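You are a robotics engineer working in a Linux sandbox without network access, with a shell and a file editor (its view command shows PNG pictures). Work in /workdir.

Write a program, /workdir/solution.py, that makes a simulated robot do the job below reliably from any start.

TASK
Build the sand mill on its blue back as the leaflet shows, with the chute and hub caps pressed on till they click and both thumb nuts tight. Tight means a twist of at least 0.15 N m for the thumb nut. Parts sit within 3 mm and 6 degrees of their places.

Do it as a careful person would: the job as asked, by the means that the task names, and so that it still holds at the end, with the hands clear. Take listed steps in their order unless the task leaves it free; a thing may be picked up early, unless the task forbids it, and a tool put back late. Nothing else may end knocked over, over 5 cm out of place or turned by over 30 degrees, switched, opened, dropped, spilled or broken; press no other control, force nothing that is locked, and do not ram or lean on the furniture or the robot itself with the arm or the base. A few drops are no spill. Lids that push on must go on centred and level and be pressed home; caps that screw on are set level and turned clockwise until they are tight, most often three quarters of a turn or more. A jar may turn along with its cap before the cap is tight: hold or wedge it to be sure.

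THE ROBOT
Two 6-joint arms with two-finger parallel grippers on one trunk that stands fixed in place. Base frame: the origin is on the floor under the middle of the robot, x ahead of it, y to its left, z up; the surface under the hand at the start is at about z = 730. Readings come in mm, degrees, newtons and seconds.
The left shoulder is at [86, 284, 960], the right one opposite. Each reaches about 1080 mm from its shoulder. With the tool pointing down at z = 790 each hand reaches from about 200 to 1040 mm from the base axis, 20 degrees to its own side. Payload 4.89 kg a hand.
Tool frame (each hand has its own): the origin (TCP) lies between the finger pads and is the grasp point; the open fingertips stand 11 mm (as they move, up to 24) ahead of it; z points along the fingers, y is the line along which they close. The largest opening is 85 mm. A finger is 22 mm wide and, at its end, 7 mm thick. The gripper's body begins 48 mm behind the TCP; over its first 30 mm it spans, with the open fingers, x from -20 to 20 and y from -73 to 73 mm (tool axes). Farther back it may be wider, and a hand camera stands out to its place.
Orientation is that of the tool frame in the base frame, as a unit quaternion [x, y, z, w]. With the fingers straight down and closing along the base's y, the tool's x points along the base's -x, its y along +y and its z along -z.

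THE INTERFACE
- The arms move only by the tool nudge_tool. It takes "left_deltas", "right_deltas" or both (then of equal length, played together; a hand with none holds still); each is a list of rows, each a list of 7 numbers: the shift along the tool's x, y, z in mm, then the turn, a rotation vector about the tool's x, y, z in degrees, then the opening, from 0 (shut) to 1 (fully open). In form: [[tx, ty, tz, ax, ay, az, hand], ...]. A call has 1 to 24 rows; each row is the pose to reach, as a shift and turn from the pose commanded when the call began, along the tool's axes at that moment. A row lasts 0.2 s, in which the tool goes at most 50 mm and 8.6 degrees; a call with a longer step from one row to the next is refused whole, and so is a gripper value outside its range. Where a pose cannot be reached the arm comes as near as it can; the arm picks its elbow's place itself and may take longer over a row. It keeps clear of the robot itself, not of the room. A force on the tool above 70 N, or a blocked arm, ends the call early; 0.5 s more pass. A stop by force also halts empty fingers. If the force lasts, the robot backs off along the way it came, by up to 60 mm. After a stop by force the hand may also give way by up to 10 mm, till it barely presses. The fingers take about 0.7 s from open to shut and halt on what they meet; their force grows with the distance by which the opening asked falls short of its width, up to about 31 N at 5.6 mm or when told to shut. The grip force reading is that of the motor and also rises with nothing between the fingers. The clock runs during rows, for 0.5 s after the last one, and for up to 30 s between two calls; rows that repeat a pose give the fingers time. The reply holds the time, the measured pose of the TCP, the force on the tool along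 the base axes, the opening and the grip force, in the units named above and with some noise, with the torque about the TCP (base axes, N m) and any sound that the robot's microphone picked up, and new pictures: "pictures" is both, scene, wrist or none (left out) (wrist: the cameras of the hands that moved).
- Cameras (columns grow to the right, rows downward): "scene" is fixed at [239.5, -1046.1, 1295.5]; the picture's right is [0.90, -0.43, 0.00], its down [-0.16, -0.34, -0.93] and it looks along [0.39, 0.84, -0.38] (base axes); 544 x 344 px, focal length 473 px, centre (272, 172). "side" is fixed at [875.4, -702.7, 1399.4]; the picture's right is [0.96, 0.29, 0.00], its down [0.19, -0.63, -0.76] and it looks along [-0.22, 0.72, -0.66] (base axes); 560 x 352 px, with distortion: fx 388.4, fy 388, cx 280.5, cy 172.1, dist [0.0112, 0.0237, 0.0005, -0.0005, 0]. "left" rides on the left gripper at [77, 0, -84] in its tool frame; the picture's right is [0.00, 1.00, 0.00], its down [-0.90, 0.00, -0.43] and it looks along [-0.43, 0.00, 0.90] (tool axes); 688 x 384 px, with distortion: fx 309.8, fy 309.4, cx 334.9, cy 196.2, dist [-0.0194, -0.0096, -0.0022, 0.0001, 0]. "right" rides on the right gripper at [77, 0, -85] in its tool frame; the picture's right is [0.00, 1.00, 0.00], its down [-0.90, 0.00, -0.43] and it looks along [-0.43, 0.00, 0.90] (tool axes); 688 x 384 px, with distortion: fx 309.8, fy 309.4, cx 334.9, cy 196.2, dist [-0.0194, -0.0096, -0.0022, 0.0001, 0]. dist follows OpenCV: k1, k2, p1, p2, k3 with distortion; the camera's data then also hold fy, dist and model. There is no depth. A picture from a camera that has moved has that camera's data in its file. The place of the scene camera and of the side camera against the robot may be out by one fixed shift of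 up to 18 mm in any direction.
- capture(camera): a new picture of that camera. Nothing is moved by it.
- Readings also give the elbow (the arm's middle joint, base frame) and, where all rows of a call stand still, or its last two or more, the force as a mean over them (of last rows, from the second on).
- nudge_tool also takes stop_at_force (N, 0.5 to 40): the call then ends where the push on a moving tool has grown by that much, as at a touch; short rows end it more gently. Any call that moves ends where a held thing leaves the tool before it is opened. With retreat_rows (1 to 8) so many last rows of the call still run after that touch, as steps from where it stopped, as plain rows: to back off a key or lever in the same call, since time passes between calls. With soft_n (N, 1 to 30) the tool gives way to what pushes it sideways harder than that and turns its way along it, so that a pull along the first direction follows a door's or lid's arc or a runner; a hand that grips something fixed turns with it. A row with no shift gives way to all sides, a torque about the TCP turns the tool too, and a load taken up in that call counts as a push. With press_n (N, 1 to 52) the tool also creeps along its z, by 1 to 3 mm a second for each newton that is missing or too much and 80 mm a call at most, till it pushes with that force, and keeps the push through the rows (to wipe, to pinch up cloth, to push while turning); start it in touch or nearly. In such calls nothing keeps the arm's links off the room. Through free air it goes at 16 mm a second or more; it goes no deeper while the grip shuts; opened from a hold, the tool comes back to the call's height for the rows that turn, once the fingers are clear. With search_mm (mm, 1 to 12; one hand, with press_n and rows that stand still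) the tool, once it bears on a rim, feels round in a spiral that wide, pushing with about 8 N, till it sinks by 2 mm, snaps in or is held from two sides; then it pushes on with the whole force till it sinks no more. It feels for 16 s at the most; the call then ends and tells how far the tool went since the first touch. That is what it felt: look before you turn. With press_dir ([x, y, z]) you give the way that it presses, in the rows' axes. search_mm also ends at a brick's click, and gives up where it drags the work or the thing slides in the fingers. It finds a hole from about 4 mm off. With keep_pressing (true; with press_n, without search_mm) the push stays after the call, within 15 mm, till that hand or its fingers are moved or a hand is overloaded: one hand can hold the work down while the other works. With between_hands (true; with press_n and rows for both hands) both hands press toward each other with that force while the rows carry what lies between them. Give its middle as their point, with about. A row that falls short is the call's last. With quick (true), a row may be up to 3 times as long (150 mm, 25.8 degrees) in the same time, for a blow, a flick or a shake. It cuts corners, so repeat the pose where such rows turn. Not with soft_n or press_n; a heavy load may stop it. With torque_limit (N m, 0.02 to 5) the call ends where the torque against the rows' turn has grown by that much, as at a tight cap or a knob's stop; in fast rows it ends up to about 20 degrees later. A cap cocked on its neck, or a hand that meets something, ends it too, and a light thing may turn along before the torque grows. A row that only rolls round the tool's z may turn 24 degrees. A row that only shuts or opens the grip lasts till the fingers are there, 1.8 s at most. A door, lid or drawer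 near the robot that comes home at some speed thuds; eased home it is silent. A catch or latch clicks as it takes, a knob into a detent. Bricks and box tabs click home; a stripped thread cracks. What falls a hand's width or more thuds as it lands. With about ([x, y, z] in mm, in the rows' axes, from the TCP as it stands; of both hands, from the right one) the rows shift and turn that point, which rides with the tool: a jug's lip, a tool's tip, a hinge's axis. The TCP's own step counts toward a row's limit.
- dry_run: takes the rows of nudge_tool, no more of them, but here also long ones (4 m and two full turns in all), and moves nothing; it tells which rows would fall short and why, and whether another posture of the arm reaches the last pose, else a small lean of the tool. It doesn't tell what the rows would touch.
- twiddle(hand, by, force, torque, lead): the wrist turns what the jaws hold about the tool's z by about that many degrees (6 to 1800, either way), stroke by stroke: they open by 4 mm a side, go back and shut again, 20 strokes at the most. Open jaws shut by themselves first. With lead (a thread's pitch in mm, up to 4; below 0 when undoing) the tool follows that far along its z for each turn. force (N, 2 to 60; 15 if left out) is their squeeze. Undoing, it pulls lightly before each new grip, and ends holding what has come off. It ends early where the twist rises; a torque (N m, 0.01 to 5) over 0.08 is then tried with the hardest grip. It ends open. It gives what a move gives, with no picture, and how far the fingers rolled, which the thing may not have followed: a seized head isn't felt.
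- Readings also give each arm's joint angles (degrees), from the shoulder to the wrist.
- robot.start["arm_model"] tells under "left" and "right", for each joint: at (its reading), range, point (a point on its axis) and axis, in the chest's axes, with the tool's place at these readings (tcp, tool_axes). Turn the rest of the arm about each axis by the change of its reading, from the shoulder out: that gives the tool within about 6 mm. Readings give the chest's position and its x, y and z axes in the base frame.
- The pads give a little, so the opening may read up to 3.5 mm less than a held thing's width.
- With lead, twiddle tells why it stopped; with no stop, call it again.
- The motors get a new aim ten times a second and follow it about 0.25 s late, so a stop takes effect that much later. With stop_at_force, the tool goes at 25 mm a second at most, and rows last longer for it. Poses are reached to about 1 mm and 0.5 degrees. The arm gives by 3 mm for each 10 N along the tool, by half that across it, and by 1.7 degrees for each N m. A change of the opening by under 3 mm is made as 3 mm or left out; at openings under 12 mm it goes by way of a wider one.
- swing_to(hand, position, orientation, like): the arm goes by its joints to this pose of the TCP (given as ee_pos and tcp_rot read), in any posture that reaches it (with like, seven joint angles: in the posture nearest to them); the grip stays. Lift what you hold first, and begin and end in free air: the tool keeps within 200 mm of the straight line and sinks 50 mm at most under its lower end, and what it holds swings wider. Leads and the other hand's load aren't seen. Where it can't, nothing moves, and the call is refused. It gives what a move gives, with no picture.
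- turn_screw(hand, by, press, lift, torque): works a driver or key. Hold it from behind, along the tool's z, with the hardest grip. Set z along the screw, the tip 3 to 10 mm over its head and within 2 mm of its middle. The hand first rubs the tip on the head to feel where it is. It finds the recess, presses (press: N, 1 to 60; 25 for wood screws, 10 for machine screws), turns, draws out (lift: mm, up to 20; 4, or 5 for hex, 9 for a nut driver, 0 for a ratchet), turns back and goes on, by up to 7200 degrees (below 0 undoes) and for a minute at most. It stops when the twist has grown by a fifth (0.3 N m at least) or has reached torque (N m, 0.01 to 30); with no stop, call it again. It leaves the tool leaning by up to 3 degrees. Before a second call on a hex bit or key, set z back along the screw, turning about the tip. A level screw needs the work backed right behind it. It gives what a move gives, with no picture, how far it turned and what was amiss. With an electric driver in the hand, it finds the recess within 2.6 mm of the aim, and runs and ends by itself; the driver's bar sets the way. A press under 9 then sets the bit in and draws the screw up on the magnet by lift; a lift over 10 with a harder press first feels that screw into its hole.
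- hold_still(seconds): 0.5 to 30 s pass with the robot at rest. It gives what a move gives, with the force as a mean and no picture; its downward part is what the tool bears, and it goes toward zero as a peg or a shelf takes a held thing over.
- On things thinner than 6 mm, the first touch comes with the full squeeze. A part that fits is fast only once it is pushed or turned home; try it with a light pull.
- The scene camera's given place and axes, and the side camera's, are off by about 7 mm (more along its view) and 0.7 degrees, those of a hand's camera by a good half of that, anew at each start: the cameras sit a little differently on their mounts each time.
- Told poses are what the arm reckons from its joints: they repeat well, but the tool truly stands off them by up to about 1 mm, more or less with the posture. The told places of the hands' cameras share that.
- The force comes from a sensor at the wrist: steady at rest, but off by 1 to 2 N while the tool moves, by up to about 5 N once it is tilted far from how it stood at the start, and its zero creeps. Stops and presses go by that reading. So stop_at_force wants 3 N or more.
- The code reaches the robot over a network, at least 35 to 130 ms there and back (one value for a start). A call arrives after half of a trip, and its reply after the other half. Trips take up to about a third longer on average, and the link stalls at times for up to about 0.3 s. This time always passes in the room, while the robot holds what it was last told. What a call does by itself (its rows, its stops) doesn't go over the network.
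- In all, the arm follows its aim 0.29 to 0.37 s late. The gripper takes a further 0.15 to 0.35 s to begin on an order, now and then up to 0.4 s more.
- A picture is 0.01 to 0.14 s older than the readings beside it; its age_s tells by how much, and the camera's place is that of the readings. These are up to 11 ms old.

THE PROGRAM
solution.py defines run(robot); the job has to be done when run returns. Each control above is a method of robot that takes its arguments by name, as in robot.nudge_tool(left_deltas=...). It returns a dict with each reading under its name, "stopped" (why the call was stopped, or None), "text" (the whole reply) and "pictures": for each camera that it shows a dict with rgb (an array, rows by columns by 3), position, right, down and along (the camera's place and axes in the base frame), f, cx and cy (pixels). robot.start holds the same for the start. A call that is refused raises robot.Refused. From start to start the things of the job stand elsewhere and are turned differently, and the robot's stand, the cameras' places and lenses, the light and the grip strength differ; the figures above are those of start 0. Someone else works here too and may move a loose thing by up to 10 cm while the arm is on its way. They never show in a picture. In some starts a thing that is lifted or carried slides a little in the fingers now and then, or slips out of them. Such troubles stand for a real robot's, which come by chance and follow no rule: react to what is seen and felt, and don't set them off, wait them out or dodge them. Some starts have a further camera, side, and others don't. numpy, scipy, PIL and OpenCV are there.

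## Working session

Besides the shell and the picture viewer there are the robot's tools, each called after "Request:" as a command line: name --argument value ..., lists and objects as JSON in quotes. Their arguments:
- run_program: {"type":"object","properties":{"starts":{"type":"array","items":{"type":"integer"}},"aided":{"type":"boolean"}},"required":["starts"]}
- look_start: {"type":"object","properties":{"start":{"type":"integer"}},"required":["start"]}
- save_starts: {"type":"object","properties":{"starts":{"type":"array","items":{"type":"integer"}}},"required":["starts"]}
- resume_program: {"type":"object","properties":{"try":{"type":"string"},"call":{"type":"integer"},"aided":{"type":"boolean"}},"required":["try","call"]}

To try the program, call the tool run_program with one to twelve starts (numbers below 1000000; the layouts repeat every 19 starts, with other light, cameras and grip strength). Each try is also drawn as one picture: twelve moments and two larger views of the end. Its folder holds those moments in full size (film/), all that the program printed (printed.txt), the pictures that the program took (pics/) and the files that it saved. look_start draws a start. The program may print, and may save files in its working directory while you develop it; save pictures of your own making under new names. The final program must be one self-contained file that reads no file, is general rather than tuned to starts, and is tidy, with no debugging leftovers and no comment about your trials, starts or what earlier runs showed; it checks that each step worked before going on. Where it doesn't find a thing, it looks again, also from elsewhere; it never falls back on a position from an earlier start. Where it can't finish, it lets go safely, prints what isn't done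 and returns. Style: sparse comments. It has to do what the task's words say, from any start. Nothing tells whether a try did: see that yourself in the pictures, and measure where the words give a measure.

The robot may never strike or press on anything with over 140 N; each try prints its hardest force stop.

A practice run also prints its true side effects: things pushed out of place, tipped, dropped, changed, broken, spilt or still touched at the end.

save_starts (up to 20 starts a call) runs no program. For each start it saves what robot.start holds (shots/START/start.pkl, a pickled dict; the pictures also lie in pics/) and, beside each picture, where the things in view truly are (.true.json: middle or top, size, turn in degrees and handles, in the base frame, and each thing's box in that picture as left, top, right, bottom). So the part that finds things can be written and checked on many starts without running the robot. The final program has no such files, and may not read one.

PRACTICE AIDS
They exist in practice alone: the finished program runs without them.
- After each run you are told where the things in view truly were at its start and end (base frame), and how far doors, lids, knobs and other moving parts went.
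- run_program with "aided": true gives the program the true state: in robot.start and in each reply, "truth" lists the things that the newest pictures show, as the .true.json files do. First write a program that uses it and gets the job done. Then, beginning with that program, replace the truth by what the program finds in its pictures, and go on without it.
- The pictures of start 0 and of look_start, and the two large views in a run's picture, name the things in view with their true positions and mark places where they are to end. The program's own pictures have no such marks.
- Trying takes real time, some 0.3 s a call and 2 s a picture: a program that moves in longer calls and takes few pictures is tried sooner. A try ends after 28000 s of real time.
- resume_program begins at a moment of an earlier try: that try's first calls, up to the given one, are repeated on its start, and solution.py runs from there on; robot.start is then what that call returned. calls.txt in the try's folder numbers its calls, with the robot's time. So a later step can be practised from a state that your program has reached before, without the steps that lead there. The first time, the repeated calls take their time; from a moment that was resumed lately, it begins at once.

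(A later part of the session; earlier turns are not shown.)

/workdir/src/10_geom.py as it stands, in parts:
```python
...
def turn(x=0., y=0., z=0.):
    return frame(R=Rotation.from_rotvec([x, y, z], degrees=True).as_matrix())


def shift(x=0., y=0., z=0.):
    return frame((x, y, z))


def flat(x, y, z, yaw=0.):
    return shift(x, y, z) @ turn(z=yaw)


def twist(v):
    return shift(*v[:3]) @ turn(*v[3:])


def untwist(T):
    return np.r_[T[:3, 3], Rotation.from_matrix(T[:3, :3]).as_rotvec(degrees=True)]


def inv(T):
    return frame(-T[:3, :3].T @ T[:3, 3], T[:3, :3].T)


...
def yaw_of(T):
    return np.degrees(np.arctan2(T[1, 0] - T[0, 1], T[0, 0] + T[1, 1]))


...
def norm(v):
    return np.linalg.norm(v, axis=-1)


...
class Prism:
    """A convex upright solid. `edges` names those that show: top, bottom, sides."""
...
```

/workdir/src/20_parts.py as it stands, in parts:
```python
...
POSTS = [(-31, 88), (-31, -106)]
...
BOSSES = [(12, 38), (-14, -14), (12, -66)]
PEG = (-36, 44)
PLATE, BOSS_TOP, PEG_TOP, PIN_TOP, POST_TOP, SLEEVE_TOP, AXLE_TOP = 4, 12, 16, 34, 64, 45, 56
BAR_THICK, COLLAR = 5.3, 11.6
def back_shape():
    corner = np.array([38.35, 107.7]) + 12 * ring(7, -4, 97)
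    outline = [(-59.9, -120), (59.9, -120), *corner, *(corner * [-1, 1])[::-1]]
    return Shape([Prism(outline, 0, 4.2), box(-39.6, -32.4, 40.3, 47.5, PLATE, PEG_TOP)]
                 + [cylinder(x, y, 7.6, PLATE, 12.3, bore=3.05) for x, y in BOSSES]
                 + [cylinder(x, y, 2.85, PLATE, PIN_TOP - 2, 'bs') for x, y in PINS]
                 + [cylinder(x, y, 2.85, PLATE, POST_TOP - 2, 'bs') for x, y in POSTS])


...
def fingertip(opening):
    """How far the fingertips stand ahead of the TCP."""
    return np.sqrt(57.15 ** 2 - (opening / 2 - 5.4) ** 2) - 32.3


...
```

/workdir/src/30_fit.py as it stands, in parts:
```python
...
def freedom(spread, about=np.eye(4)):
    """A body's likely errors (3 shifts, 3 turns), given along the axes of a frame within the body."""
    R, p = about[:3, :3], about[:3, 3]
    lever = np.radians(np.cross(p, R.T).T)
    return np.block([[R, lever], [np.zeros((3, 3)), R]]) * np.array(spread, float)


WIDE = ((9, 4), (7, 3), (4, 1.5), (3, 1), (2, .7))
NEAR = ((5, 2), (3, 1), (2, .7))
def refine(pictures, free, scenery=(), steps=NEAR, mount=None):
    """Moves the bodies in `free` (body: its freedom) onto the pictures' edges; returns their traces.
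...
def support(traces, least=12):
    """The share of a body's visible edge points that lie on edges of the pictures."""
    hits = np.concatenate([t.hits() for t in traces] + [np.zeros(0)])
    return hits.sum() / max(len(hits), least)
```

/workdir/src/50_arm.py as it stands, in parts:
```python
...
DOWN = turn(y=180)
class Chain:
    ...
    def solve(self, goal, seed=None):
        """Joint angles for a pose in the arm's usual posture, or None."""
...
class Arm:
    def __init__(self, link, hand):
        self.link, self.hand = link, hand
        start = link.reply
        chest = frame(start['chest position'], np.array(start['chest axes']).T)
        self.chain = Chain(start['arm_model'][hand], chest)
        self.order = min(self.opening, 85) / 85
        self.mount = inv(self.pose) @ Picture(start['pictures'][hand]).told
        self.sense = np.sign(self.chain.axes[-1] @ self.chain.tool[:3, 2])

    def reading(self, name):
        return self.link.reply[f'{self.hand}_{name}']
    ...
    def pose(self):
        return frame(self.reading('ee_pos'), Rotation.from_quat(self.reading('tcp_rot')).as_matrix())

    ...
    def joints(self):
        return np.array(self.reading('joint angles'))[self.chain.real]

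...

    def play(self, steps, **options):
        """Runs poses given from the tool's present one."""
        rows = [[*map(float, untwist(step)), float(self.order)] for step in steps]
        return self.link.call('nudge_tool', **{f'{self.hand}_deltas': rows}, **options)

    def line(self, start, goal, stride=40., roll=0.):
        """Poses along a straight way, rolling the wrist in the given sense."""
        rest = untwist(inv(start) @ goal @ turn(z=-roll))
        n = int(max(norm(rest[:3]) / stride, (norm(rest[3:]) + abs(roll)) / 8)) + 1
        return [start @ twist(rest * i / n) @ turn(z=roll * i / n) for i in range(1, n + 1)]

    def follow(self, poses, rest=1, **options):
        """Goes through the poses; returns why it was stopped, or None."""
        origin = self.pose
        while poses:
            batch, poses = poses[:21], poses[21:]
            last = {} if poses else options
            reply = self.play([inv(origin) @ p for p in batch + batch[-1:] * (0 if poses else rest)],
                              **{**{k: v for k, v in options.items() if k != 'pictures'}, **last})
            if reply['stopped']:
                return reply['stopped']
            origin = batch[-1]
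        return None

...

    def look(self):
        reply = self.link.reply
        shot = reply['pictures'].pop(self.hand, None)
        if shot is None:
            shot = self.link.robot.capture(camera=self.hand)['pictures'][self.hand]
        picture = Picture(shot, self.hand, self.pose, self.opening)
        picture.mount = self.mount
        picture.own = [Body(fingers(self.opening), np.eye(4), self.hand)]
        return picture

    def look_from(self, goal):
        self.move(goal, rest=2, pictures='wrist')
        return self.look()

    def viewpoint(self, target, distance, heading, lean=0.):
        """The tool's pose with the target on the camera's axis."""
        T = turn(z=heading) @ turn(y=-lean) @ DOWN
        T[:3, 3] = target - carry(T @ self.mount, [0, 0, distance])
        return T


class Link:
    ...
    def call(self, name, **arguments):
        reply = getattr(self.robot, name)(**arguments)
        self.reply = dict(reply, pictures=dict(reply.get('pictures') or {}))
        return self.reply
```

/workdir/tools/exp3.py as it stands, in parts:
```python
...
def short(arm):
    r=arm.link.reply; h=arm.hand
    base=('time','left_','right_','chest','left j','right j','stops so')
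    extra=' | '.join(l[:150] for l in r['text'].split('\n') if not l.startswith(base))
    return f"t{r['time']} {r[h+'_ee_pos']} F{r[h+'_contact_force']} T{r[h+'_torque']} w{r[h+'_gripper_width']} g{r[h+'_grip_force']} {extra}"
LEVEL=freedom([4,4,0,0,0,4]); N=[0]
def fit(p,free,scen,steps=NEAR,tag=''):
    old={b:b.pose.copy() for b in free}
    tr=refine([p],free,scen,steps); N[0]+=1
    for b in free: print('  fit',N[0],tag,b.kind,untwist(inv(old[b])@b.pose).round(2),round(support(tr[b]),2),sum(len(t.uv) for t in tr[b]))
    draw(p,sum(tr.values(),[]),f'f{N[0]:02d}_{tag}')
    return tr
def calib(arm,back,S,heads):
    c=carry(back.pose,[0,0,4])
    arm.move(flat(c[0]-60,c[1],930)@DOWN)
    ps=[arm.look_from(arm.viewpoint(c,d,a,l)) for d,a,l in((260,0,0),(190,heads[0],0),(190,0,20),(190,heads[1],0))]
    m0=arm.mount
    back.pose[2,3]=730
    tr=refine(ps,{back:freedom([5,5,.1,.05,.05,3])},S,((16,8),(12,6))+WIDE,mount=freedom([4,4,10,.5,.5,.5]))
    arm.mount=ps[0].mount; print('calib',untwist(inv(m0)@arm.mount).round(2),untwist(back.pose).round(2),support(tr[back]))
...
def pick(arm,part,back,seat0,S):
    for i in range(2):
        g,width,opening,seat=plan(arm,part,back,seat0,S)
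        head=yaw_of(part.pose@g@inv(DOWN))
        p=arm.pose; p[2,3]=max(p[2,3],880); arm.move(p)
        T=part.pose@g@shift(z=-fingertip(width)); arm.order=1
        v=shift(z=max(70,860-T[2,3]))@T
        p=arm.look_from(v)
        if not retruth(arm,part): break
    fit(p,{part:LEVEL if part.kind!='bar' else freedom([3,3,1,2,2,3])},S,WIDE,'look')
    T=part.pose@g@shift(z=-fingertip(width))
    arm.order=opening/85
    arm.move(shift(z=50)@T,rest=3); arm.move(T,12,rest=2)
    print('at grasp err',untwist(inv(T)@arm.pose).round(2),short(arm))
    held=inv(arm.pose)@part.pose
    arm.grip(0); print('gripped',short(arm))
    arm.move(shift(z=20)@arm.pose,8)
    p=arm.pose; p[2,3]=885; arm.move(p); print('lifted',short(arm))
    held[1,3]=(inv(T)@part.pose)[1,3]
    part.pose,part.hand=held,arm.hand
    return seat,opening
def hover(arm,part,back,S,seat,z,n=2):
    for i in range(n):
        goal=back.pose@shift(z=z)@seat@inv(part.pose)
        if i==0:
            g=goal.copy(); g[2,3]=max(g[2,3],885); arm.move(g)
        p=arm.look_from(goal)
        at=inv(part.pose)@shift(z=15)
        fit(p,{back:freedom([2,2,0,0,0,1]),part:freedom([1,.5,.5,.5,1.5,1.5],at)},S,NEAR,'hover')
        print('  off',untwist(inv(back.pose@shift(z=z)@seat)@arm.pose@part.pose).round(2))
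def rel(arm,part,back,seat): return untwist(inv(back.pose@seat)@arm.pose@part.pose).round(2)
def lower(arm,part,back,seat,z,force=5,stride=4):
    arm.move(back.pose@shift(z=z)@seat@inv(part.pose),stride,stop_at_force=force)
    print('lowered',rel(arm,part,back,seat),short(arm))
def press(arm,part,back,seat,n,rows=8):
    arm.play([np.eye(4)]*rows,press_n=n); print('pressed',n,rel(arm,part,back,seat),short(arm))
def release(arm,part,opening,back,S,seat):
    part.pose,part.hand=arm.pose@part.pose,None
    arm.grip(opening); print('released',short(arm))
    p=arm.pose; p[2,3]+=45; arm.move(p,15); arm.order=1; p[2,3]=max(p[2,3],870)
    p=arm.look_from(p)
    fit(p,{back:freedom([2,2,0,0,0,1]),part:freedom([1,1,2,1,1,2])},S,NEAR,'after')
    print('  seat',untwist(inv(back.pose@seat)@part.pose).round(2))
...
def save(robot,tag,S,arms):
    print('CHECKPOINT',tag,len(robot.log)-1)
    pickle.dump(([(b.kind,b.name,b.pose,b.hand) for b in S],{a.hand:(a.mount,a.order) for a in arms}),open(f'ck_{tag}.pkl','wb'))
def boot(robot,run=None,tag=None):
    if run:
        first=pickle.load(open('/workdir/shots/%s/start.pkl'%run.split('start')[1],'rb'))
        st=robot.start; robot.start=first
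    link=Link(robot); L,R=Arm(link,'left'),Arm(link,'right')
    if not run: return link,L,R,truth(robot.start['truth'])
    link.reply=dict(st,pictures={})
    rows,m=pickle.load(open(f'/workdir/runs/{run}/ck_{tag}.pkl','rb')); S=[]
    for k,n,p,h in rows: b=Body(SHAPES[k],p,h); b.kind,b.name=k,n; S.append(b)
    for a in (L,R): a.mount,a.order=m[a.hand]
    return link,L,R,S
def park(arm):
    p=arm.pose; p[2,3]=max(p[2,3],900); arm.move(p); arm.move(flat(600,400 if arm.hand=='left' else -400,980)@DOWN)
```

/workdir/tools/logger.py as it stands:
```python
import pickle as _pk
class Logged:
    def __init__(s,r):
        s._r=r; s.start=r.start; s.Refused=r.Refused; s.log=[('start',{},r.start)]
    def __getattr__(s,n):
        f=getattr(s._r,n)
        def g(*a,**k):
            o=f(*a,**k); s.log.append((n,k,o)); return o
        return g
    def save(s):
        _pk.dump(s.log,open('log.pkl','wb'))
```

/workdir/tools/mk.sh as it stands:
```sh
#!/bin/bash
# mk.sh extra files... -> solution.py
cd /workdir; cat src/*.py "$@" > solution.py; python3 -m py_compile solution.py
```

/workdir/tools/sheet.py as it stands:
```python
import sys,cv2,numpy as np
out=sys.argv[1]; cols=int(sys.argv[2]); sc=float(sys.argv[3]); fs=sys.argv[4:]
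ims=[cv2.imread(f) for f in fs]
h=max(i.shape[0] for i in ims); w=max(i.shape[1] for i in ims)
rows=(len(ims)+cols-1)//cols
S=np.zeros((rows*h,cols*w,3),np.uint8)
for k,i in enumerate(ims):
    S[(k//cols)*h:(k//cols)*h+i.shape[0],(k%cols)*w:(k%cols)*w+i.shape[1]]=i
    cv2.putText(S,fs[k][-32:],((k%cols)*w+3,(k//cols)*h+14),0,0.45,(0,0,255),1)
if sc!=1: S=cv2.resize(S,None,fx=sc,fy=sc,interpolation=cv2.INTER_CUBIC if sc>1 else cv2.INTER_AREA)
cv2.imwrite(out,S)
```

```bash
cd /workdir
python3 - <<'E'
import re
s=open('src/20_parts.py').read()
s=s.replace("= 4, 12, 16, 34, 64, 45, 56","= 5, 13, 17, 35, 64, 46, 57")
s=s.replace("Prism(outline, 0, 4.2)","Prism(outline, .8, PLATE)").replace("PLATE, 12.3, bore","PLATE, BOSS_TOP, bore")
open('src/20_parts.py','w').write(s)
s=open('src/50_arm.py').read()
s=s.replace("""        self.sense = np.sign(self.chain.axes[-1] @ self.chain.tool[:3, 2])
""","""        self.sense = np.sign(self.chain.axes[-1] @ self.chain.tool[:3, 2])
        self.aim, self.evidence = self.pose, 1
""")
a=s.index("    def play(");b=s.index("    def line(")
s=s[:a]+'''    def play(self, poses, **options):
        steps = [inv(self.aim) @ pose for pose in poses]
        rows = [[*map(float, untwist(step)), float(self.order)] for step in steps]
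        reply = self.link.call('nudge_tool', **{f'{self.hand}_deltas': rows}, **options)
        self.track(poses[-1], reply['stopped'] or 'press_n' in options)
        return reply['stopped']

    def track(self, goal, lost):
        """Keeps an estimate of the commanded pose, round which the measured one scatters."""
        way, error = norm(untwist(inv(self.aim) @ goal)), untwist(inv(goal) @ self.pose)
        if lost or norm(error[:3]) > 1.6 or norm(error[3:]) > .9:
            self.aim, self.evidence = self.pose, 1
        elif way > .5:
            self.evidence = 1 + 1 / (1 / self.evidence + (way / 150) ** 2)
            self.aim = goal @ twist(error / self.evidence)
        else:
            self.aim = goal

'''+s[b:]
a=s.index("    def follow(");b=s.index("    def look(")
s=s[:a]+'''    def follow(self, poses, rest=1, pictures='none', **options):
        """Goes through the poses; returns why it was stopped, or None."""
        while len(poses) > 21:
            batch, poses = poses[:21], poses[21:]
            stopped = self.play(batch, **options)
            if stopped:
                return stopped
        return self.play(poses + poses[-1:] * rest, pictures=pictures, **options)

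    def move(self, goal, stride=40., **options):
        q = self.chain.solve(goal, self.joints)
        roll = 0. if q is None else self.sense * (q[-1] - self.joints[-1])
        return self.follow(self.line(self.aim, goal, stride, roll), **options)

    def grip(self, opening):
        self.order = float(np.clip(opening / 85, 0, 1))
        self.play([self.aim] * 3)

'''+s[b:]
open('src/50_arm.py','w').write(s)
s=open('tools/exp3.py').read()
s=s.replace("arm.play([np.eye(4)]*rows,press_n=n)","arm.play([arm.aim]*rows,press_n=n)")
s=s.replace("p=arm.pose;","p=arm.aim.copy();").replace("arm.move(shift(z=20)@arm.pose,8)","arm.move(shift(z=20)@arm.aim,8)")
s=s.replace("    for a in (L,R): a.mount,a.order=m[a.hand]","    for a in (L,R): a.mount,a.order=m[a.hand]; a.aim=a.pose")
s=s.replace("""        at=inv(part.pose)@shift(z=15)
""","""        at=inv(part.pose)@shift(z=15)
        if part.kind=='wheel' and i==0:
            P=part.pose; sc=[]
            for a in range(-24,25,6):
                part.pose=P@turn(z=a); tr=refine([p],{part:freedom([.5,.5,.5,.5,.5,4])},[],NEAR[:2]); sc.append((support(tr[part]),a,part.pose))
            _,a,part.pose=max(sc,key=lambda x:x[0]); a=yaw_of(inv(P)@part.pose); seat[:]=seat@turn(z=a); print('  wheel turned',a)
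""")
s=s.replace("""    print('lowered',rel(arm,part,back,seat),short(arm))
""","""    print('lowered',rel(arm,part,back,seat),short(arm))
    return rel(arm,part,back,seat)[2]
def insert(arm,part,back,S,seat,z,tol=2.5):
    for k in range(4):
        hover(arm,part,back,S,seat,z,2 if k==0 else 1)
        arm.move(back.pose@shift(z=z-2)@seat@inv(part.pose)); print('  ready',rel(arm,part,back,seat))
        if lower(arm,part,back,seat,-3)<tol: return
    raise RuntimeError('not in')
""")
s=s.replace("""        if i==0:
            g=goal.copy()""","""        if i==0 and norm(arm.pose[:2,3]-goal[:2,3])>10:
            g=goal.copy()""")
open('tools/exp3.py','w').write(s)
E
cat > tools/m3.py <<'E'
def drag(arm,back,S,goal):
    g=flat(*BOSSES[1],PLATE+1.5,-yaw_of(back.pose))@DOWN@shift(z=-fingertip(15.6))
    T=back.pose@g; arm.order=32/85
    arm.move(shift(z=110)@T); arm.move(shift(z=20)@T); arm.move(T,8,stop_at_force=5); print('at boss',short(arm))
    arm.grip(0); print('gripped',short(arm))
    D=untwist(inv(T)@goal@g)
    arm.follow([T@twist(D*i/20) for i in range(1,21)],stop_at_force=15); print('dragged',short(arm))
    arm.grip(32); arm.move(shift(z=100)@arm.aim); arm.order=1
    back.pose=goal
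    p=arm.look_from(arm.viewpoint(back.centre,220,0)); fit(p,{back:LEVEL},S,WIDE,'dragged')
def main(robot):
    link,L,R,S=boot(robot); get=lambda k:[b for b in S if b.kind==k]
    back=get('back')[0]
    park(L); calib(R,back,S,(80,-80)); park(R); calib(L,back,S,(80,-80))
    drag(L,back,S,flat(690,10,730,5))
    for ax,b in zip(get('axle'),BOSSES):
        seat,o=pick(L,ax,back,shift(*b,5),S); insert(L,ax,back,S,seat,13); release(L,ax,o,back,S,seat)
    park(L); save(robot,'axles',S,(L,R))
    c=get('chute')[0]
    seat,o=pick(R,c,back,shift(*PEG,5),S); insert(R,c,back,S,seat,17,4)
    for n in (15,25): press(R,c,back,seat,n)
    release(R,c,o,back,S,seat); park(R); save(robot,'chute',S,(L,R))
    for col,b in zip(('red','yellow','green'),BOSSES):
        w=[x for x in S if col in x.name][0]
        seat,o=pick(L,w,back,shift(*b,13),S); insert(L,w,back,S,seat,50); release(L,w,o,back,S,seat)
    park(L); save(robot,'wheels',S,(L,R))
    for k,y in (('hopper',88),('foot',-106)):
        w=get(k)[0]
        seat,o=pick(R,w,back,shift(0,y,5),S); insert(R,w,back,S,seat,65); release(R,w,o,back,S,seat)
    save(robot,'foot',S,(L,R))
    w=get('bar')[0]
    seat,o=pick(R,w,back,shift(0,0,46),S); insert(R,w,back,S,seat,24); release(R,w,o,back,S,seat)
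    save(robot,'bar',S,(L,R))
E
tools/mk.sh tools/logger.py tools/exp3.py tools/m3.py
```

```text
(no output)
```

Request:
run_program --starts '[2]' --aided true

```text
start 2: the program ran to its end; ended at 389 s after 181 calls; force stops 0; side effects: none; picture: runs/008_start2/film.png
truly, at the start (base frame, mm): sand mill back middle [741.0, 20.0, 762.0], turned 40.0 degrees; cross bar middle [810.0, -195.0, 748.0], turned -95.0 degrees; steel axle middle [666.0, 395.0, 760.0], turned -86.0 degrees; red paddle wheel middle [847.0, 258.0, 749.0], turned -86.0 degrees; steel axle middle [669.0, 345.0, 760.0], turned -86.0 degrees; yellow paddle wheel middle [860.0, 425.0, 749.0], turned 69.0 degrees; steel axle middle [673.0, 295.0, 760.0], turned -86.0 degrees; green paddle wheel middle [758.0, 366.0, 749.0], turned 168.0 degrees; sand hopper middle [880.0, -324.0, 754.0], turned -95.0 degrees; mill foot middle [810.0, -314.0, 754.0], turned -95.0 degrees; hub cap middle [720.0, 436.0, 740.0], turned -113.0 degrees; hub cap middle [706.0, 277.0, 740.0], turned -139.0 degrees; hub cap middle [683.0, 236.0, 740.0], turned -86.0 degrees; sand chute middle [744.0, -345.0, 751.0], turned -95.0 degrees; thumb nut middle [755.0, -279.0, 741.0], turned -128.0 degrees; thumb nut middle [700.0, -330.0, 741.0], turned -95.0 degrees
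truly, at the end (base frame, mm): sand mill back middle [691.0, 10.0, 762.0], turned 5.0 degrees; cross bar middle [683.0, 0.0, 781.0], turned 5.0 degrees; steel axle middle [699.0, 49.0, 761.0], turned -85.0 degrees; red paddle wheel middle [699.0, 49.0, 758.0], turned -85.0 degrees; steel axle middle [678.0, -4.0, 761.0], turned -85.0 degrees; yellow paddle wheel middle [678.0, -4.0, 758.0], turned 140.0 degrees; steel axle middle [708.0, -55.0, 761.0], turned -85.0 degrees; green paddle wheel middle [708.0, -55.0, 758.0], turned 125.0 degrees; sand hopper middle [683.0, 107.0, 755.0], turned 5.0 degrees; mill foot middle [700.0, -99.0, 755.0], turned 5.0 degrees; hub cap middle [720.0, 436.0, 740.0], turned -113.0 degrees; hub cap middle [706.0, 277.0, 740.0], turned -139.0 degrees; hub cap middle [683.0, 236.0, 740.0], turned -86.0 degrees; sand chute middle [655.0, 43.0, 752.0], turned 4.0 degrees; thumb nut middle [755.0, -279.0, 741.0], turned -128.0 degrees; thumb nut middle [700.0, -330.0, 741.0], turned -95.0 degrees
 ] 0.91 312
  off [-0.48  0.2   0.7   0.11 -0.23 -0.13]
  fit 36 hover back [-0.1  -0.17  0.    0.    0.   -0.  ] 0.99 495
  fit 36 hover foot [-0.12  0.02  0.19  0.02  0.01  0.  ] 0.91 312
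  off [-0.12  0.06  0.09  0.14 -0.21 -0.12]
  ready [-0.1   0.26 63.19  0.14 -0.21 -0.12]
lowered [ 0.41  0.41  0.61  0.25 -0.22 -0.12] t353.6 [701.6, -106.9, 781.9] F[0.0, 0.0, 1.1] T[0.04, -0.02, 0.0] w4.8 g37.0 stopped in row 18 (right hand): the force on the tool changed by as much as was asked; the commanded pose now lies on the row's line, as far along as 
released t355.2 [701.6, -106.9, 781.9] F[0.2, 0.1, 0.7] T[0.0, 0.03, 0.0] w20.0 g0.0 
  fit 37 after back [ 0.07  0.56  0.    0.    0.   -0.02] 1.0 470
  fit 37 after foot [ 0.36 -0.51 -0.5  -0.2   0.09  0.05] 0.99 370
  seat [ 0.74 -0.66  0.11  0.05 -0.12 -0.05]
  TRUTH {'name': 'mill foot', 'centre': [700.0, -99.0, 755.0], 'size': [112.0, 21.0, 41.0], 'yaw': 5.0, 'tilt': 0, 'foot_top_z': [735.0, 776.0]}
CHECKPOINT foot 166
PLAN cross bar 8.5
  fit 38 look bar [-0.32  0.47  0.54  0.2  -1.66 -0.05] 0.78 983
at grasp err [ 0.33 -0.05 -0.15 -0.31  0.14  0.07] t367.2 [830.3, -204.7, 766.5] F[-0.2, 0.5, 0.7] T[-0.05, -0.02, 0.02] w30.0 g0.0 
gripped t369.2 [830.3, -204.7, 766.4] F[-0.2, 0.7, 1.1] T[-0.08, 0.0, 0.02] w14.8 g40.3 
lifted t372.4 [830.2, -204.7, 884.5] F[-0.5, 0.1, -0.9] T[0.01, -0.09, 0.0] w14.8 g39.2 
  fit 39 hover back [-0.07 -0.28  0.    0.    0.   -0.1 ] 1.0 196
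  fit 39 hover bar [-0.14 -0.31  0.31  0.16  0.19 -0.18] 0.85 598
  off [ 0.26 -0.51 -0.04  0.15 -0.15  0.06]
  fit 40 hover back [ 0.07 -0.25  0.    0.    0.   -0.  ] 1.0 197
  fit 40 hover bar [-0.01 -0.    0.02  0.02  0.08  0.  ] 0.85 599
  off [ 0.28 -0.27  0.08  0.17 -0.07  0.07]
  ready [ 0.18 -0.37 22.08  0.17 -0.07  0.07]
lowered [ 0.38 -0.28  0.58  0.17 -0.07  0.07] t383.1 [689.0, 21.5, 800.2] F[-0.5, 0.4, 1.4] T[-0.06, -0.07, 0.01] w14.8 g40.1 stopped in row 8 (right hand): the force on the tool changed by as much as was asked; the commanded pose now lies on the row's line, as far along as t
released t384.9 [688.9, 21.5, 800.2] F[-0.1, 0.5, 0.8] T[-0.06, -0.01, 0.01] w30.0 g0.0 
  fit 41 after back [0.02 0.15 0.   0.   0.   0.01] 0.99 290
  fit 41 after bar [-0.19  0.32 -1.33  0.25  3.39  0.24] 0.82 940
  seat [ 0.17 -0.11 -0.75  0.42  3.32  0.3 ]
  TRUTH {'name': 'cross bar', 'centre': [683.0, 0.0, 781.0], 'size': [67.0, 218.0, 12.0], 'yaw': 5.0, 'tilt': 4, 'foot_top_z': [772.0, 790.0]}
CHECKPOINT bar 181
real 526.2386846542358
```

```bash
cd /workdir && grep -v '^  fit\|^at grasp\|^lifted\|^released' runs/008_start2/printed.txt | cut -c1-175
```

```text
calib [ 2.24 -4.02 -0.5  -0.19 -0.43 -0.05] [7.4089e+02 2.0330e+01 7.3001e+02 4.0000e-02 3.0000e-02 4.0030e+01] 0.9482989552638629
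calib [ 3.41 -0.85 -3.73  0.06 -0.02  0.15] [7.4090e+02 2.0760e+01 7.3001e+02 5.0000e-02 2.0000e-02 3.9980e+01] 0.9630324136083579
at boss t48.2 [739.3, 1.0, 761.8] F[-0.1, 0.5, 0.2] T[-0.07, -0.02, 0.0] w32.0 g0.1 
gripped t50.2 [739.3, 1.1, 761.8] F[-0.3, 0.6, 0.1] T[-0.08, -0.05, 0.0] w16.0 g39.8 
dragged t55.2 [677.0, -5.2, 761.7] F[0.8, 0.4, -0.4] T[-0.07, 0.05, 0.01] w16.0 g39.6 
PLAN steel axle 11.9
gripped t72.0 [665.5, 395.4, 790.5] F[0.1, 0.7, 0.3] T[-0.1, 0.01, 0.0] w6.0 g37.7 
  off [-1.18  0.26  0.19  0.01 -0.26  0.07]
  off [-0.44 -0.11  0.4   0.15  0.11  0.1 ]
  ready [-2.90e-01  4.40e-01  1.12e+01 -1.90e-01  2.40e-01 -1.00e-02]
lowered [-0.54 -0.14  0.1  -0.19  0.24 -0.01] t84.2 [698.1, 48.9, 791.6] F[0.5, -0.1, 0.9] T[-0.02, 0.01, 0.01] w6.0 g37.9 stopped in row 5 (left hand): the force on the tool 
  seat [-0.64  0.39  0.1  -0.24  0.22 -0.15]
  TRUTH {'name': 'steel axle', 'centre': [698.0, 49.0, 761.0], 'size': [6.0, 6.0, 52.0], 'yaw': -85.0, 'tilt': 0, 'foot_top_z': [735.0, 787.0]}
PLAN steel axle 11.9
gripped t101.1 [669.1, 345.4, 790.7] F[-0.2, 0.2, -0.3] T[-0.02, -0.04, 0.0] w6.0 g37.7 
  off [-0.39 -0.53  0.09 -0.18 -0.04  0.1 ]
  off [ 0.02  0.05  0.19 -0.24 -0.21  0.09]
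  ready [-0.31 -0.34 10.99 -0.36 -0.2   0.21]
lowered [-0.31 -0.13  0.19 -0.24 -0.09  0.21] t113.3 [677.0, -5.1, 791.9] F[-0.1, 0.9, 2.0] T[-0.15, -0.06, 0.0] w6.0 g37.8 stopped in row 5 (left hand): the force on the tool
  seat [-0.01  0.35  0.19 -0.27  0.06  0.1 ]
  TRUTH {'name': 'steel axle', 'centre': [677.0, -5.0, 761.0], 'size': [6.0, 6.0, 52.0], 'yaw': -85.0, 'tilt': 0, 'foot_top_z': [735.0, 787.0]}
PLAN steel axle 11.9
gripped t130.5 [672.3, 295.7, 790.8] F[-0.2, 0.7, -0.4] T[-0.1, -0.03, 0.01] w6.0 g37.9 
  off [-0.69 -0.21 -0.71 -0.05 -0.21  0.17]
  off [-0.55  0.82  0.4   0.32  0.11 -0.33]
  ready [ 0.07 -0.09 11.29 -0.02  0.24 -0.11]
lowered [ 0.4   0.18 -0.01 -0.02  0.24 -0.11] t142.6 [706.9, -55.3, 791.8] F[-0.5, 0.3, 0.8] T[-0.05, -0.08, 0.02] w6.0 g37.7 stopped in row 5 (left hand): the force on the to
  seat [-0.4   0.45 -0.   -0.06  0.24 -0.05]
  TRUTH {'name': 'steel axle', 'centre': [707.0, -55.0, 761.0], 'size': [6.0, 6.0, 52.0], 'yaw': -85.0, 'tilt': 0, 'foot_top_z': [735.0, 787.0]}
CHECKPOINT axles 69
PLAN sand chute 10.9
gripped t163.5 [756.6, -343.8, 775.0] F[-0.1, -0.4, 0.6] T[0.06, -0.01, 0.02] w16.0 g39.9 
  off [-0.54  0.65  0.28 -0.28  0.3   0.44]
  off [-0.41 -0.77  0.43  0.15  0.28  0.3 ]
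  ready [ 0.19  0.27 15.34 -0.02 -0.04 -0.03]
lowered [ 0.17  0.07  1.84 -0.02 -0.04 -0.03] t176.9 [649.8, 55.3, 777.4] F[0.2, -0.4, 1.7] T[0.09, 0.02, 0.01] w16.0 g39.9 stopped in row 6 (right hand): the force on the too
pressed 15 [ 0.61  0.44  1.44 -0.02 -0.04 -0.03] t179.3 [650.2, 55.7, 777.0] F[-2.6, -2.3, 14.4] T[-0.01, 0.13, 0.02] w16.0 g39.6 
pressed 25 [ 0.79  0.52  0.34 -0.02  0.13 -0.11] t181.7 [650.5, 55.8, 775.9] F[-3.7, -3.1, 21.7] T[0.0, 0.3, -0.01] w16.0 g39.8 heard: snap
  seat [-0.25 -0.53  1.57  0.42  0.33 -0.46]
  TRUTH {'name': 'sand chute', 'centre': [655.0, 43.0, 752.0], 'size': [22.0, 33.0, 34.0], 'yaw': 4.0, 'tilt': 0, 'foot_top_z': [735.0, 769.0]}
CHECKPOINT chute 88
PLAN red paddle wheel 11.7
gripped t203.1 [847.0, 258.7, 767.6] F[-0.6, 0.6, -0.4] T[-0.07, -0.1, 0.0] w51.2 g39.8 
  wheel turned -0.0346610803072944
  off [ 0.41 -0.11  0.16  0.49 -0.01 -0.18]
  off [-0.5   0.27  0.42  0.09  0.32 -0.17]
  ready [-3.400e-01 -4.000e-02  4.762e+01 -1.100e-01 -1.500e-01 -1.700e-01]
lowered [ 0.18  0.11  0.42 -0.11 -0.15 -0.17] t217.0 [699.8, 49.9, 776.6] F[0.2, -0.6, 0.5] T[0.08, -0.03, 0.0] w51.2 g40.0 stopped in row 14 (left hand): the force on the too
  seat [ 0.36 -0.36  0.84  0.11  0.11 -0.2 ]
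  TRUTH {'name': 'red paddle wheel', 'centre': [699.0, 49.0, 758.0], 'size': [52.0, 52.0, 30.0], 'yaw': -85.0, 'tilt': 0, 'foot_top_z': [743.0, 773.0]}
PLAN yellow paddle wheel 11.2
gripped t234.4 [860.0, 425.1, 767.5] F[-0.7, 0.3, -1.2] T[-0.03, -0.11, 0.0] w51.2 g39.8 
  wheel turned 0.19657159739453528
  off [ 0.13  0.1   0.76 -0.31  0.06  0.04]
  off [-0.72  0.1   0.02 -0.32 -0.09  0.1 ]
  ready [-0.57  0.23 47.82 -0.32 -0.09  0.1 ]
lowered [ 0.11 -0.16  1.23  0.12  0.12  0.1 ] t250.5 [678.2, -3.2, 776.6] F[0.2, -0.4, -0.6] T[0.04, -0.03, 0.01] w51.2 g39.8 stopped in row 14 (left hand): the force on the t
  seat [ 0.5  -0.22  1.43 -0.21  0.05  0.02]
  TRUTH {'name': 'yellow paddle wheel', 'centre': [678.0, -4.0, 758.0], 'size': [52.0, 52.0, 30.0], 'yaw': 140.0, 'tilt': 0, 'foot_top_z': [743.0, 773.0]}
PLAN green paddle wheel 11.5
gripped t267.2 [757.8, 366.7, 767.5] F[-0.4, -0.1, -0.4] T[0.01, -0.07, 0.01] w51.2 g39.4 
  wheel turned 0.049021937489994706
  off [-0.25 -1.13 -0.   -0.45  0.46  0.11]
  off [-0.54 -0.17  0.08 -0.16  0.06  0.11]
  ready [-0.39 -0.64 48.18 -0.16  0.06  0.11]
lowered [-0.87  0.06  0.18 -0.16  0.06  0.11] t281.9 [708.5, -54.8, 776.3] F[0.4, 0.6, 0.0] T[-0.07, 0.03, 0.01] w51.2 g39.8 stopped in row 14 (left hand): the force on the to
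  seat [-0.45  0.79  0.61 -0.16  0.01  0.09]
  TRUTH {'name': 'green paddle wheel', 'centre': [708.0, -55.0, 758.0], 'size': [52.0, 52.0, 30.0], 'yaw': 125.0, 'tilt': 0, 'foot_top_z': [743.0, 773.0]}
CHECKPOINT wheels 135
PLAN sand hopper 10.9
gripped t302.3 [871.6, -323.3, 769.3] F[0.1, -0.4, 0.9] T[0.09, 0.0, 0.0] w76.0 g39.5 
  off [ 0.2   0.15 -0.25  0.04  0.12 -0.26]
  off [ 0.17  0.38 -0.35 -0.1   0.14  0.26]
  ready [-0.71 -0.45 63.55 -0.1   0.14  0.26]
lowered [ 0.16  0.28  0.65 -0.1   0.14  0.26] t318.1 [683.4, 98.2, 770.3] F[-0.4, 0.1, 1.7] T[0.0, -0.08, 0.0] w76.0 g39.2 stopped in row 18 (right hand): the force on the too
  seat [ 0.32  0.05  0.48  0.24 -0.02  0.21]
  TRUTH {'name': 'sand hopper', 'centre': [683.0, 107.0, 755.0], 'size': [76.0, 50.0, 41.0], 'yaw': 5.0, 'tilt': 0, 'foot_top_z': [735.0, 776.0]}
PLAN mill foot 8.6
gripped t337.9 [802.7, -313.8, 780.8] F[-0.6, -0.1, 1.0] T[0.03, -0.07, 0.01] w4.8 g37.1 
  off [-0.48  0.2   0.7   0.11 -0.23 -0.13]
  off [-0.12  0.06  0.09  0.14 -0.21 -0.12]
  ready [-0.1   0.26 63.19  0.14 -0.21 -0.12]
lowered [ 0.41  0.41  0.61  0.25 -0.22 -0.12] t353.6 [701.6, -106.9, 781.9] F[0.0, 0.0, 1.1] T[0.04, -0.02, 0.0] w4.8 g37.0 stopped in row 18 (right hand): the force on the to
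  seat [ 0.74 -0.66  0.11  0.05 -0.12 -0.05]
  TRUTH {'name': 'mill foot', 'centre': [700.0, -99.0, 755.0], 'size': [112.0, 21.0, 41.0], 'yaw': 5.0, 'tilt': 0, 'foot_top_z': [735.0, 776.0]}
CHECKPOINT foot 166
PLAN cross bar 8.5
gripped t369.2 [830.3, -204.7, 766.4] F[-0.2, 0.7, 1.1] T[-0.08, 0.0, 0.02] w14.8 g40.3 
  off [ 0.26 -0.51 -0.04  0.15 -0.15  0.06]
  off [ 0.28 -0.27  0.08  0.17 -0.07  0.07]
  ready [ 0.18 -0.37 22.08  0.17 -0.07  0.07]
lowered [ 0.38 -0.28  0.58  0.17 -0.07  0.07] t383.1 [689.0, 21.5, 800.2] F[-0.5, 0.4, 1.4] T[-0.06, -0.07, 0.01] w14.8 g40.1 stopped in row 8 (right hand): the force on the t
  seat [ 0.17 -0.11 -0.75  0.42  3.32  0.3 ]
  TRUTH {'name': 'cross bar', 'centre': [683.0, 0.0, 781.0], 'size': [67.0, 218.0, 12.0], 'yaw': 5.0, 'tilt': 4, 'foot_top_z': [772.0, 790.0]}
CHECKPOINT bar 181
real 526.2386846542358
```

View /workdir/runs/008_start2/f41_after.jpg

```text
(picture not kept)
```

```bash
cd /workdir
cat > tools/m4.py <<'E'
def tr(arm,name):
    for t in arm.link.reply['truth']:
        if t['name'] in name and (t['centre'][2]>760): print('   TRUTH',t['name'],t['centre'],t['yaw'],t['tilt'],t['foot_top_z'])
def main(robot):
    link,L,R,S=boot(robot,'008_start2','bar'); get=lambda k:[b for b in S if b.kind==k]
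    back=get('back')[0]
    n=get('nut')[0]
    seat,o=pick(R,n,back,shift(*POSTS[0],51.3),S)
    hover(R,n,back,S,seat,18); lower(R,n,back,seat,0,4,2)
    print(R.joints)
    for i in range(3):
        a=R.aim
        R.play([a@turn(z=10*j) for j in range(1,5)]+[a@turn(z=40)]*2,press_n=4,torque_limit=.1,pictures='wrist'); print('turn',rel(R,n,back,seat),short(R)); tr(R,['thumb nut','sand mill back'])
    for i in range(2):
        link.call('twiddle',hand='right',by=360,force=15,torque=.2,lead=1.); print('twiddle',short(R)); print(link.reply['text'].split('\n')[-3:])
        R.aim=R.pose; R.order=R.opening/85
        R.play([R.aim],pictures='both'); tr(R,['thumb nut','sand mill back'])
    n.pose,n.hand=R.pose@n.pose,None
    save(robot,'nut',S,(L,R))
E
tools/mk.sh tools/logger.py tools/exp3.py tools/m4.py
```

```text
(no output)
```

Request:
resume_program --try "008_start2" --call 181 --aided true

```text
start 2: the program ran to its end; ended at 491 s after 18 calls; force stops 0; side effects: none; picture: runs/009_start2/film.png
truly, at the start (base frame, mm): sand mill back middle [741.0, 20.0, 762.0], turned 40.0 degrees; cross bar middle [810.0, -195.0, 748.0], turned -95.0 degrees; steel axle middle [666.0, 395.0, 760.0], turned -86.0 degrees; red paddle wheel middle [847.0, 258.0, 749.0], turned -86.0 degrees; steel axle middle [669.0, 345.0, 760.0], turned -86.0 degrees; yellow paddle wheel middle [860.0, 425.0, 749.0], turned 69.0 degrees; steel axle middle [673.0, 295.0, 760.0], turned -86.0 degrees; green paddle wheel middle [758.0, 366.0, 749.0], turned 168.0 degrees; sand hopper middle [880.0, -324.0, 754.0], turned -95.0 degrees; mill foot middle [810.0, -314.0, 754.0], turned -95.0 degrees; hub cap middle [720.0, 436.0, 740.0], turned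 -113.0 degrees; hub cap middle [706.0, 277.0, 740.0], turned -139.0 degrees; hub cap middle [683.0, 236.0, 740.0], turned -86.0 degrees; sand chute middle [744.0, -345.0, 751.0], turned -95.0 degrees; thumb nut middle [755.0, -279.0, 741.0], turned -128.0 degrees; thumb nut middle [700.0, -330.0, 741.0], turned -95.0 degrees
truly, at the end (base frame, mm): sand mill back middle [690.0, 8.0, 762.0], turned 5.0 degrees; cross bar middle [681.0, -2.0, 781.0], turned 4.0 degrees; steel axle middle [699.0, 47.0, 761.0], turned -85.0 degrees; red paddle wheel middle [699.0, 47.0, 758.0], turned -87.0 degrees; steel axle middle [677.0, -7.0, 761.0], turned -85.0 degrees; yellow paddle wheel middle [677.0, -6.0, 758.0], turned 140.0 degrees; steel axle middle [707.0, -57.0, 761.0], turned -85.0 degrees; green paddle wheel middle [707.0, -57.0, 758.0], turned 124.0 degrees; sand hopper middle [682.0, 105.0, 755.0], turned 5.0 degrees; mill foot middle [698.0, -101.0, 755.0], turned 4.0 degrees; hub cap middle [720.0, 436.0, 740.0], turned -113.0 degrees; hub cap middle [706.0, 277.0, 740.0], turned -139.0 degrees; hub cap middle [683.0, 236.0, 740.0], turned -86.0 degrees; sand chute middle [654.0, 41.0, 752.0], turned 4.0 degrees; thumb nut middle [652.0, 93.0, 793.0], turned 81.0 degrees; thumb nut middle [700.0, -330.0, 741.0], turned -95.0 degrees
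.02, -0.09, 0.0] w26.0 g39.6 
lifted t402.8 [755.1, -278.9, 885.1] F[-0.4, -0.3, -0.5] T[0.05, -0.06, -0.01] w26.0 g39.6 
  fit 2 hover back [0.18 0.37 0.   0.   0.   0.11] 0.72 352
  fit 2 hover nut [-0.02  0.09 -0.05 -0.23 -0.32  0.01] 0.58 132
  off [ 0.12  1.29  0.55 -0.05 -0.15  0.17]
  fit 3 hover back [-0.12 -0.15  0.    0.    0.    0.02] 0.75 353
  fit 3 hover nut [-0.03  0.06 -0.07 -0.   -0.07  0.01] 0.58 132
  off [ 0.04 -0.1   0.48 -0.05 -0.22  0.15]
lowered [ 0.26 -0.07  6.58 -0.05 -0.22  0.15] t412.1 [651.9, 95.3, 815.8] F[0.8, 0.5, 1.5] T[-0.02, 0.04, -0.01] w26.0 g39.4 stopped in row 10 (right hand): the force on the tool changed by as much as was asked; the commanded pose now lies on the row's line, as far along as 
[ 31.4  49.6  67.5 117.3  90.4  56.5]
turn [ 4.000e-02  4.600e-01  6.580e+00  0.000e+00  8.000e-02 -4.044e+01] t414.2 [652.2, 94.9, 815.8] F[-1.1, 0.7, 4.7] T[-0.12, 0.27, 0.02] w26.0 g39.7 
   TRUTH sand mill back [691.0, 10.0, 762.0] 5.0 0 [730.0, 794.0]
   TRUTH thumb nut [652.0, 95.0, 795.0] 160.0 0 [788.0, 803.0]
turn [-1.000e-02  3.800e-01  6.380e+00 -5.500e-01  3.100e-01 -8.046e+01] t416.2 [652.1, 94.8, 815.6] F[-0.9, 0.1, 4.4] T[0.12, 0.19, 0.03] w26.0 g40.0 
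   TRUTH sand mill back [691.0, 10.0, 762.0] 5.0 0 [730.0, 794.0]
   TRUTH thumb nut [652.0, 95.0, 795.0] 120.0 0 [788.0, 803.0]
turn [  -0.81    0.42    6.38   -1.01    0.54 -118.88] t417.9 [652.7, 95.0, 815.6] F[-1.1, 1.2, 3.1] T[0.0, 0.06, 0.03] w26.0 g40.4 right hand out of reach, approached as far as the arm can: row 4 (row 4: joint 6 at its end (1 is at the shoulder); short by 0.0 mm and 1.0 degrees)
   TRUTH sand mill back [691.0, 10.0, 762.0] 5.0 0 [730.0, 794.0]
   TRUTH thumb nut [653.0, 95.0, 795.0] 81.0 0 [788.0, 803.0]
twiddle t456.9 [652.7, 94.0, 816.3] F[0.0, 0.0, 0.1] T[0.01, 0.0, 0.01] w38.7 g0.1 fingers rolled: 360.0 | strokes: 4
['chest axes: [[1.0, 0.0, 0.0], [0.0, 1.0, 0.0], [0.0, 0.0, 1.0]]', 'fingers rolled: 360.0', 'strokes: 4']
   TRUTH sand mill back [691.0, 8.0, 762.0] 5.0 0 [730.0, 794.0]
   TRUTH thumb nut [652.0, 93.0, 794.0] 81.0 0 [787.0, 802.0]
twiddle t489.8 [652.7, 94.5, 817.0] F[-0.1, 0.5, 0.3] T[-0.05, -0.01, 0.0] w38.7 g0.1 fingers rolled: 360.0 | strokes: 4
['chest axes: [[1.0, 0.0, 0.0], [0.0, 1.0, 0.0], [0.0, 0.0, 1.0]]', 'fingers rolled: 360.0', 'strokes: 4']
   TRUTH sand mill back [690.0, 8.0, 762.0] 5.0 0 [730.0, 794.0]
   TRUTH thumb nut [652.0, 93.0, 793.0] 81.0 0 [786.0, 801.0]
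CHECKPOINT nut 18
real 281.4064495563507
```

```bash
cd /workdir && tail -4 runs/009_start2/calls.txt; head -3 runs/009_start2/calls.txt; python3 tools/sheet.py v/s.png 2 0.7 runs/009_start2/f01_look.jpg runs/009_start2/f03_hover.jpg; python3 -c "
import cv2
a=cv2.imread('runs/009_start2/pics/'+sorted(__import__('glob').glob('runs/009_start2/pics/*right.png'))[-1].split('/')[-1]); b=cv2.imread('v/s.png')
import numpy as np
a=cv2.resize(a,None,fx=2.8,fy=2.8,interpolation=cv2.INTER_CUBIC)[:,:b.shape[1]]
cv2.imwrite('v/s.png',np.vstack([b[:,:a.shape[1]],a[200:]]))"
```

```text
196 456.9 s twiddle
197 457.9 s nudge_tool
198 489.8 s twiddle
199 490.8 s nudge_tool
1 1.2 s nudge_tool
2 3.0 s nudge_tool
3 5.7 s nudge_tool
```

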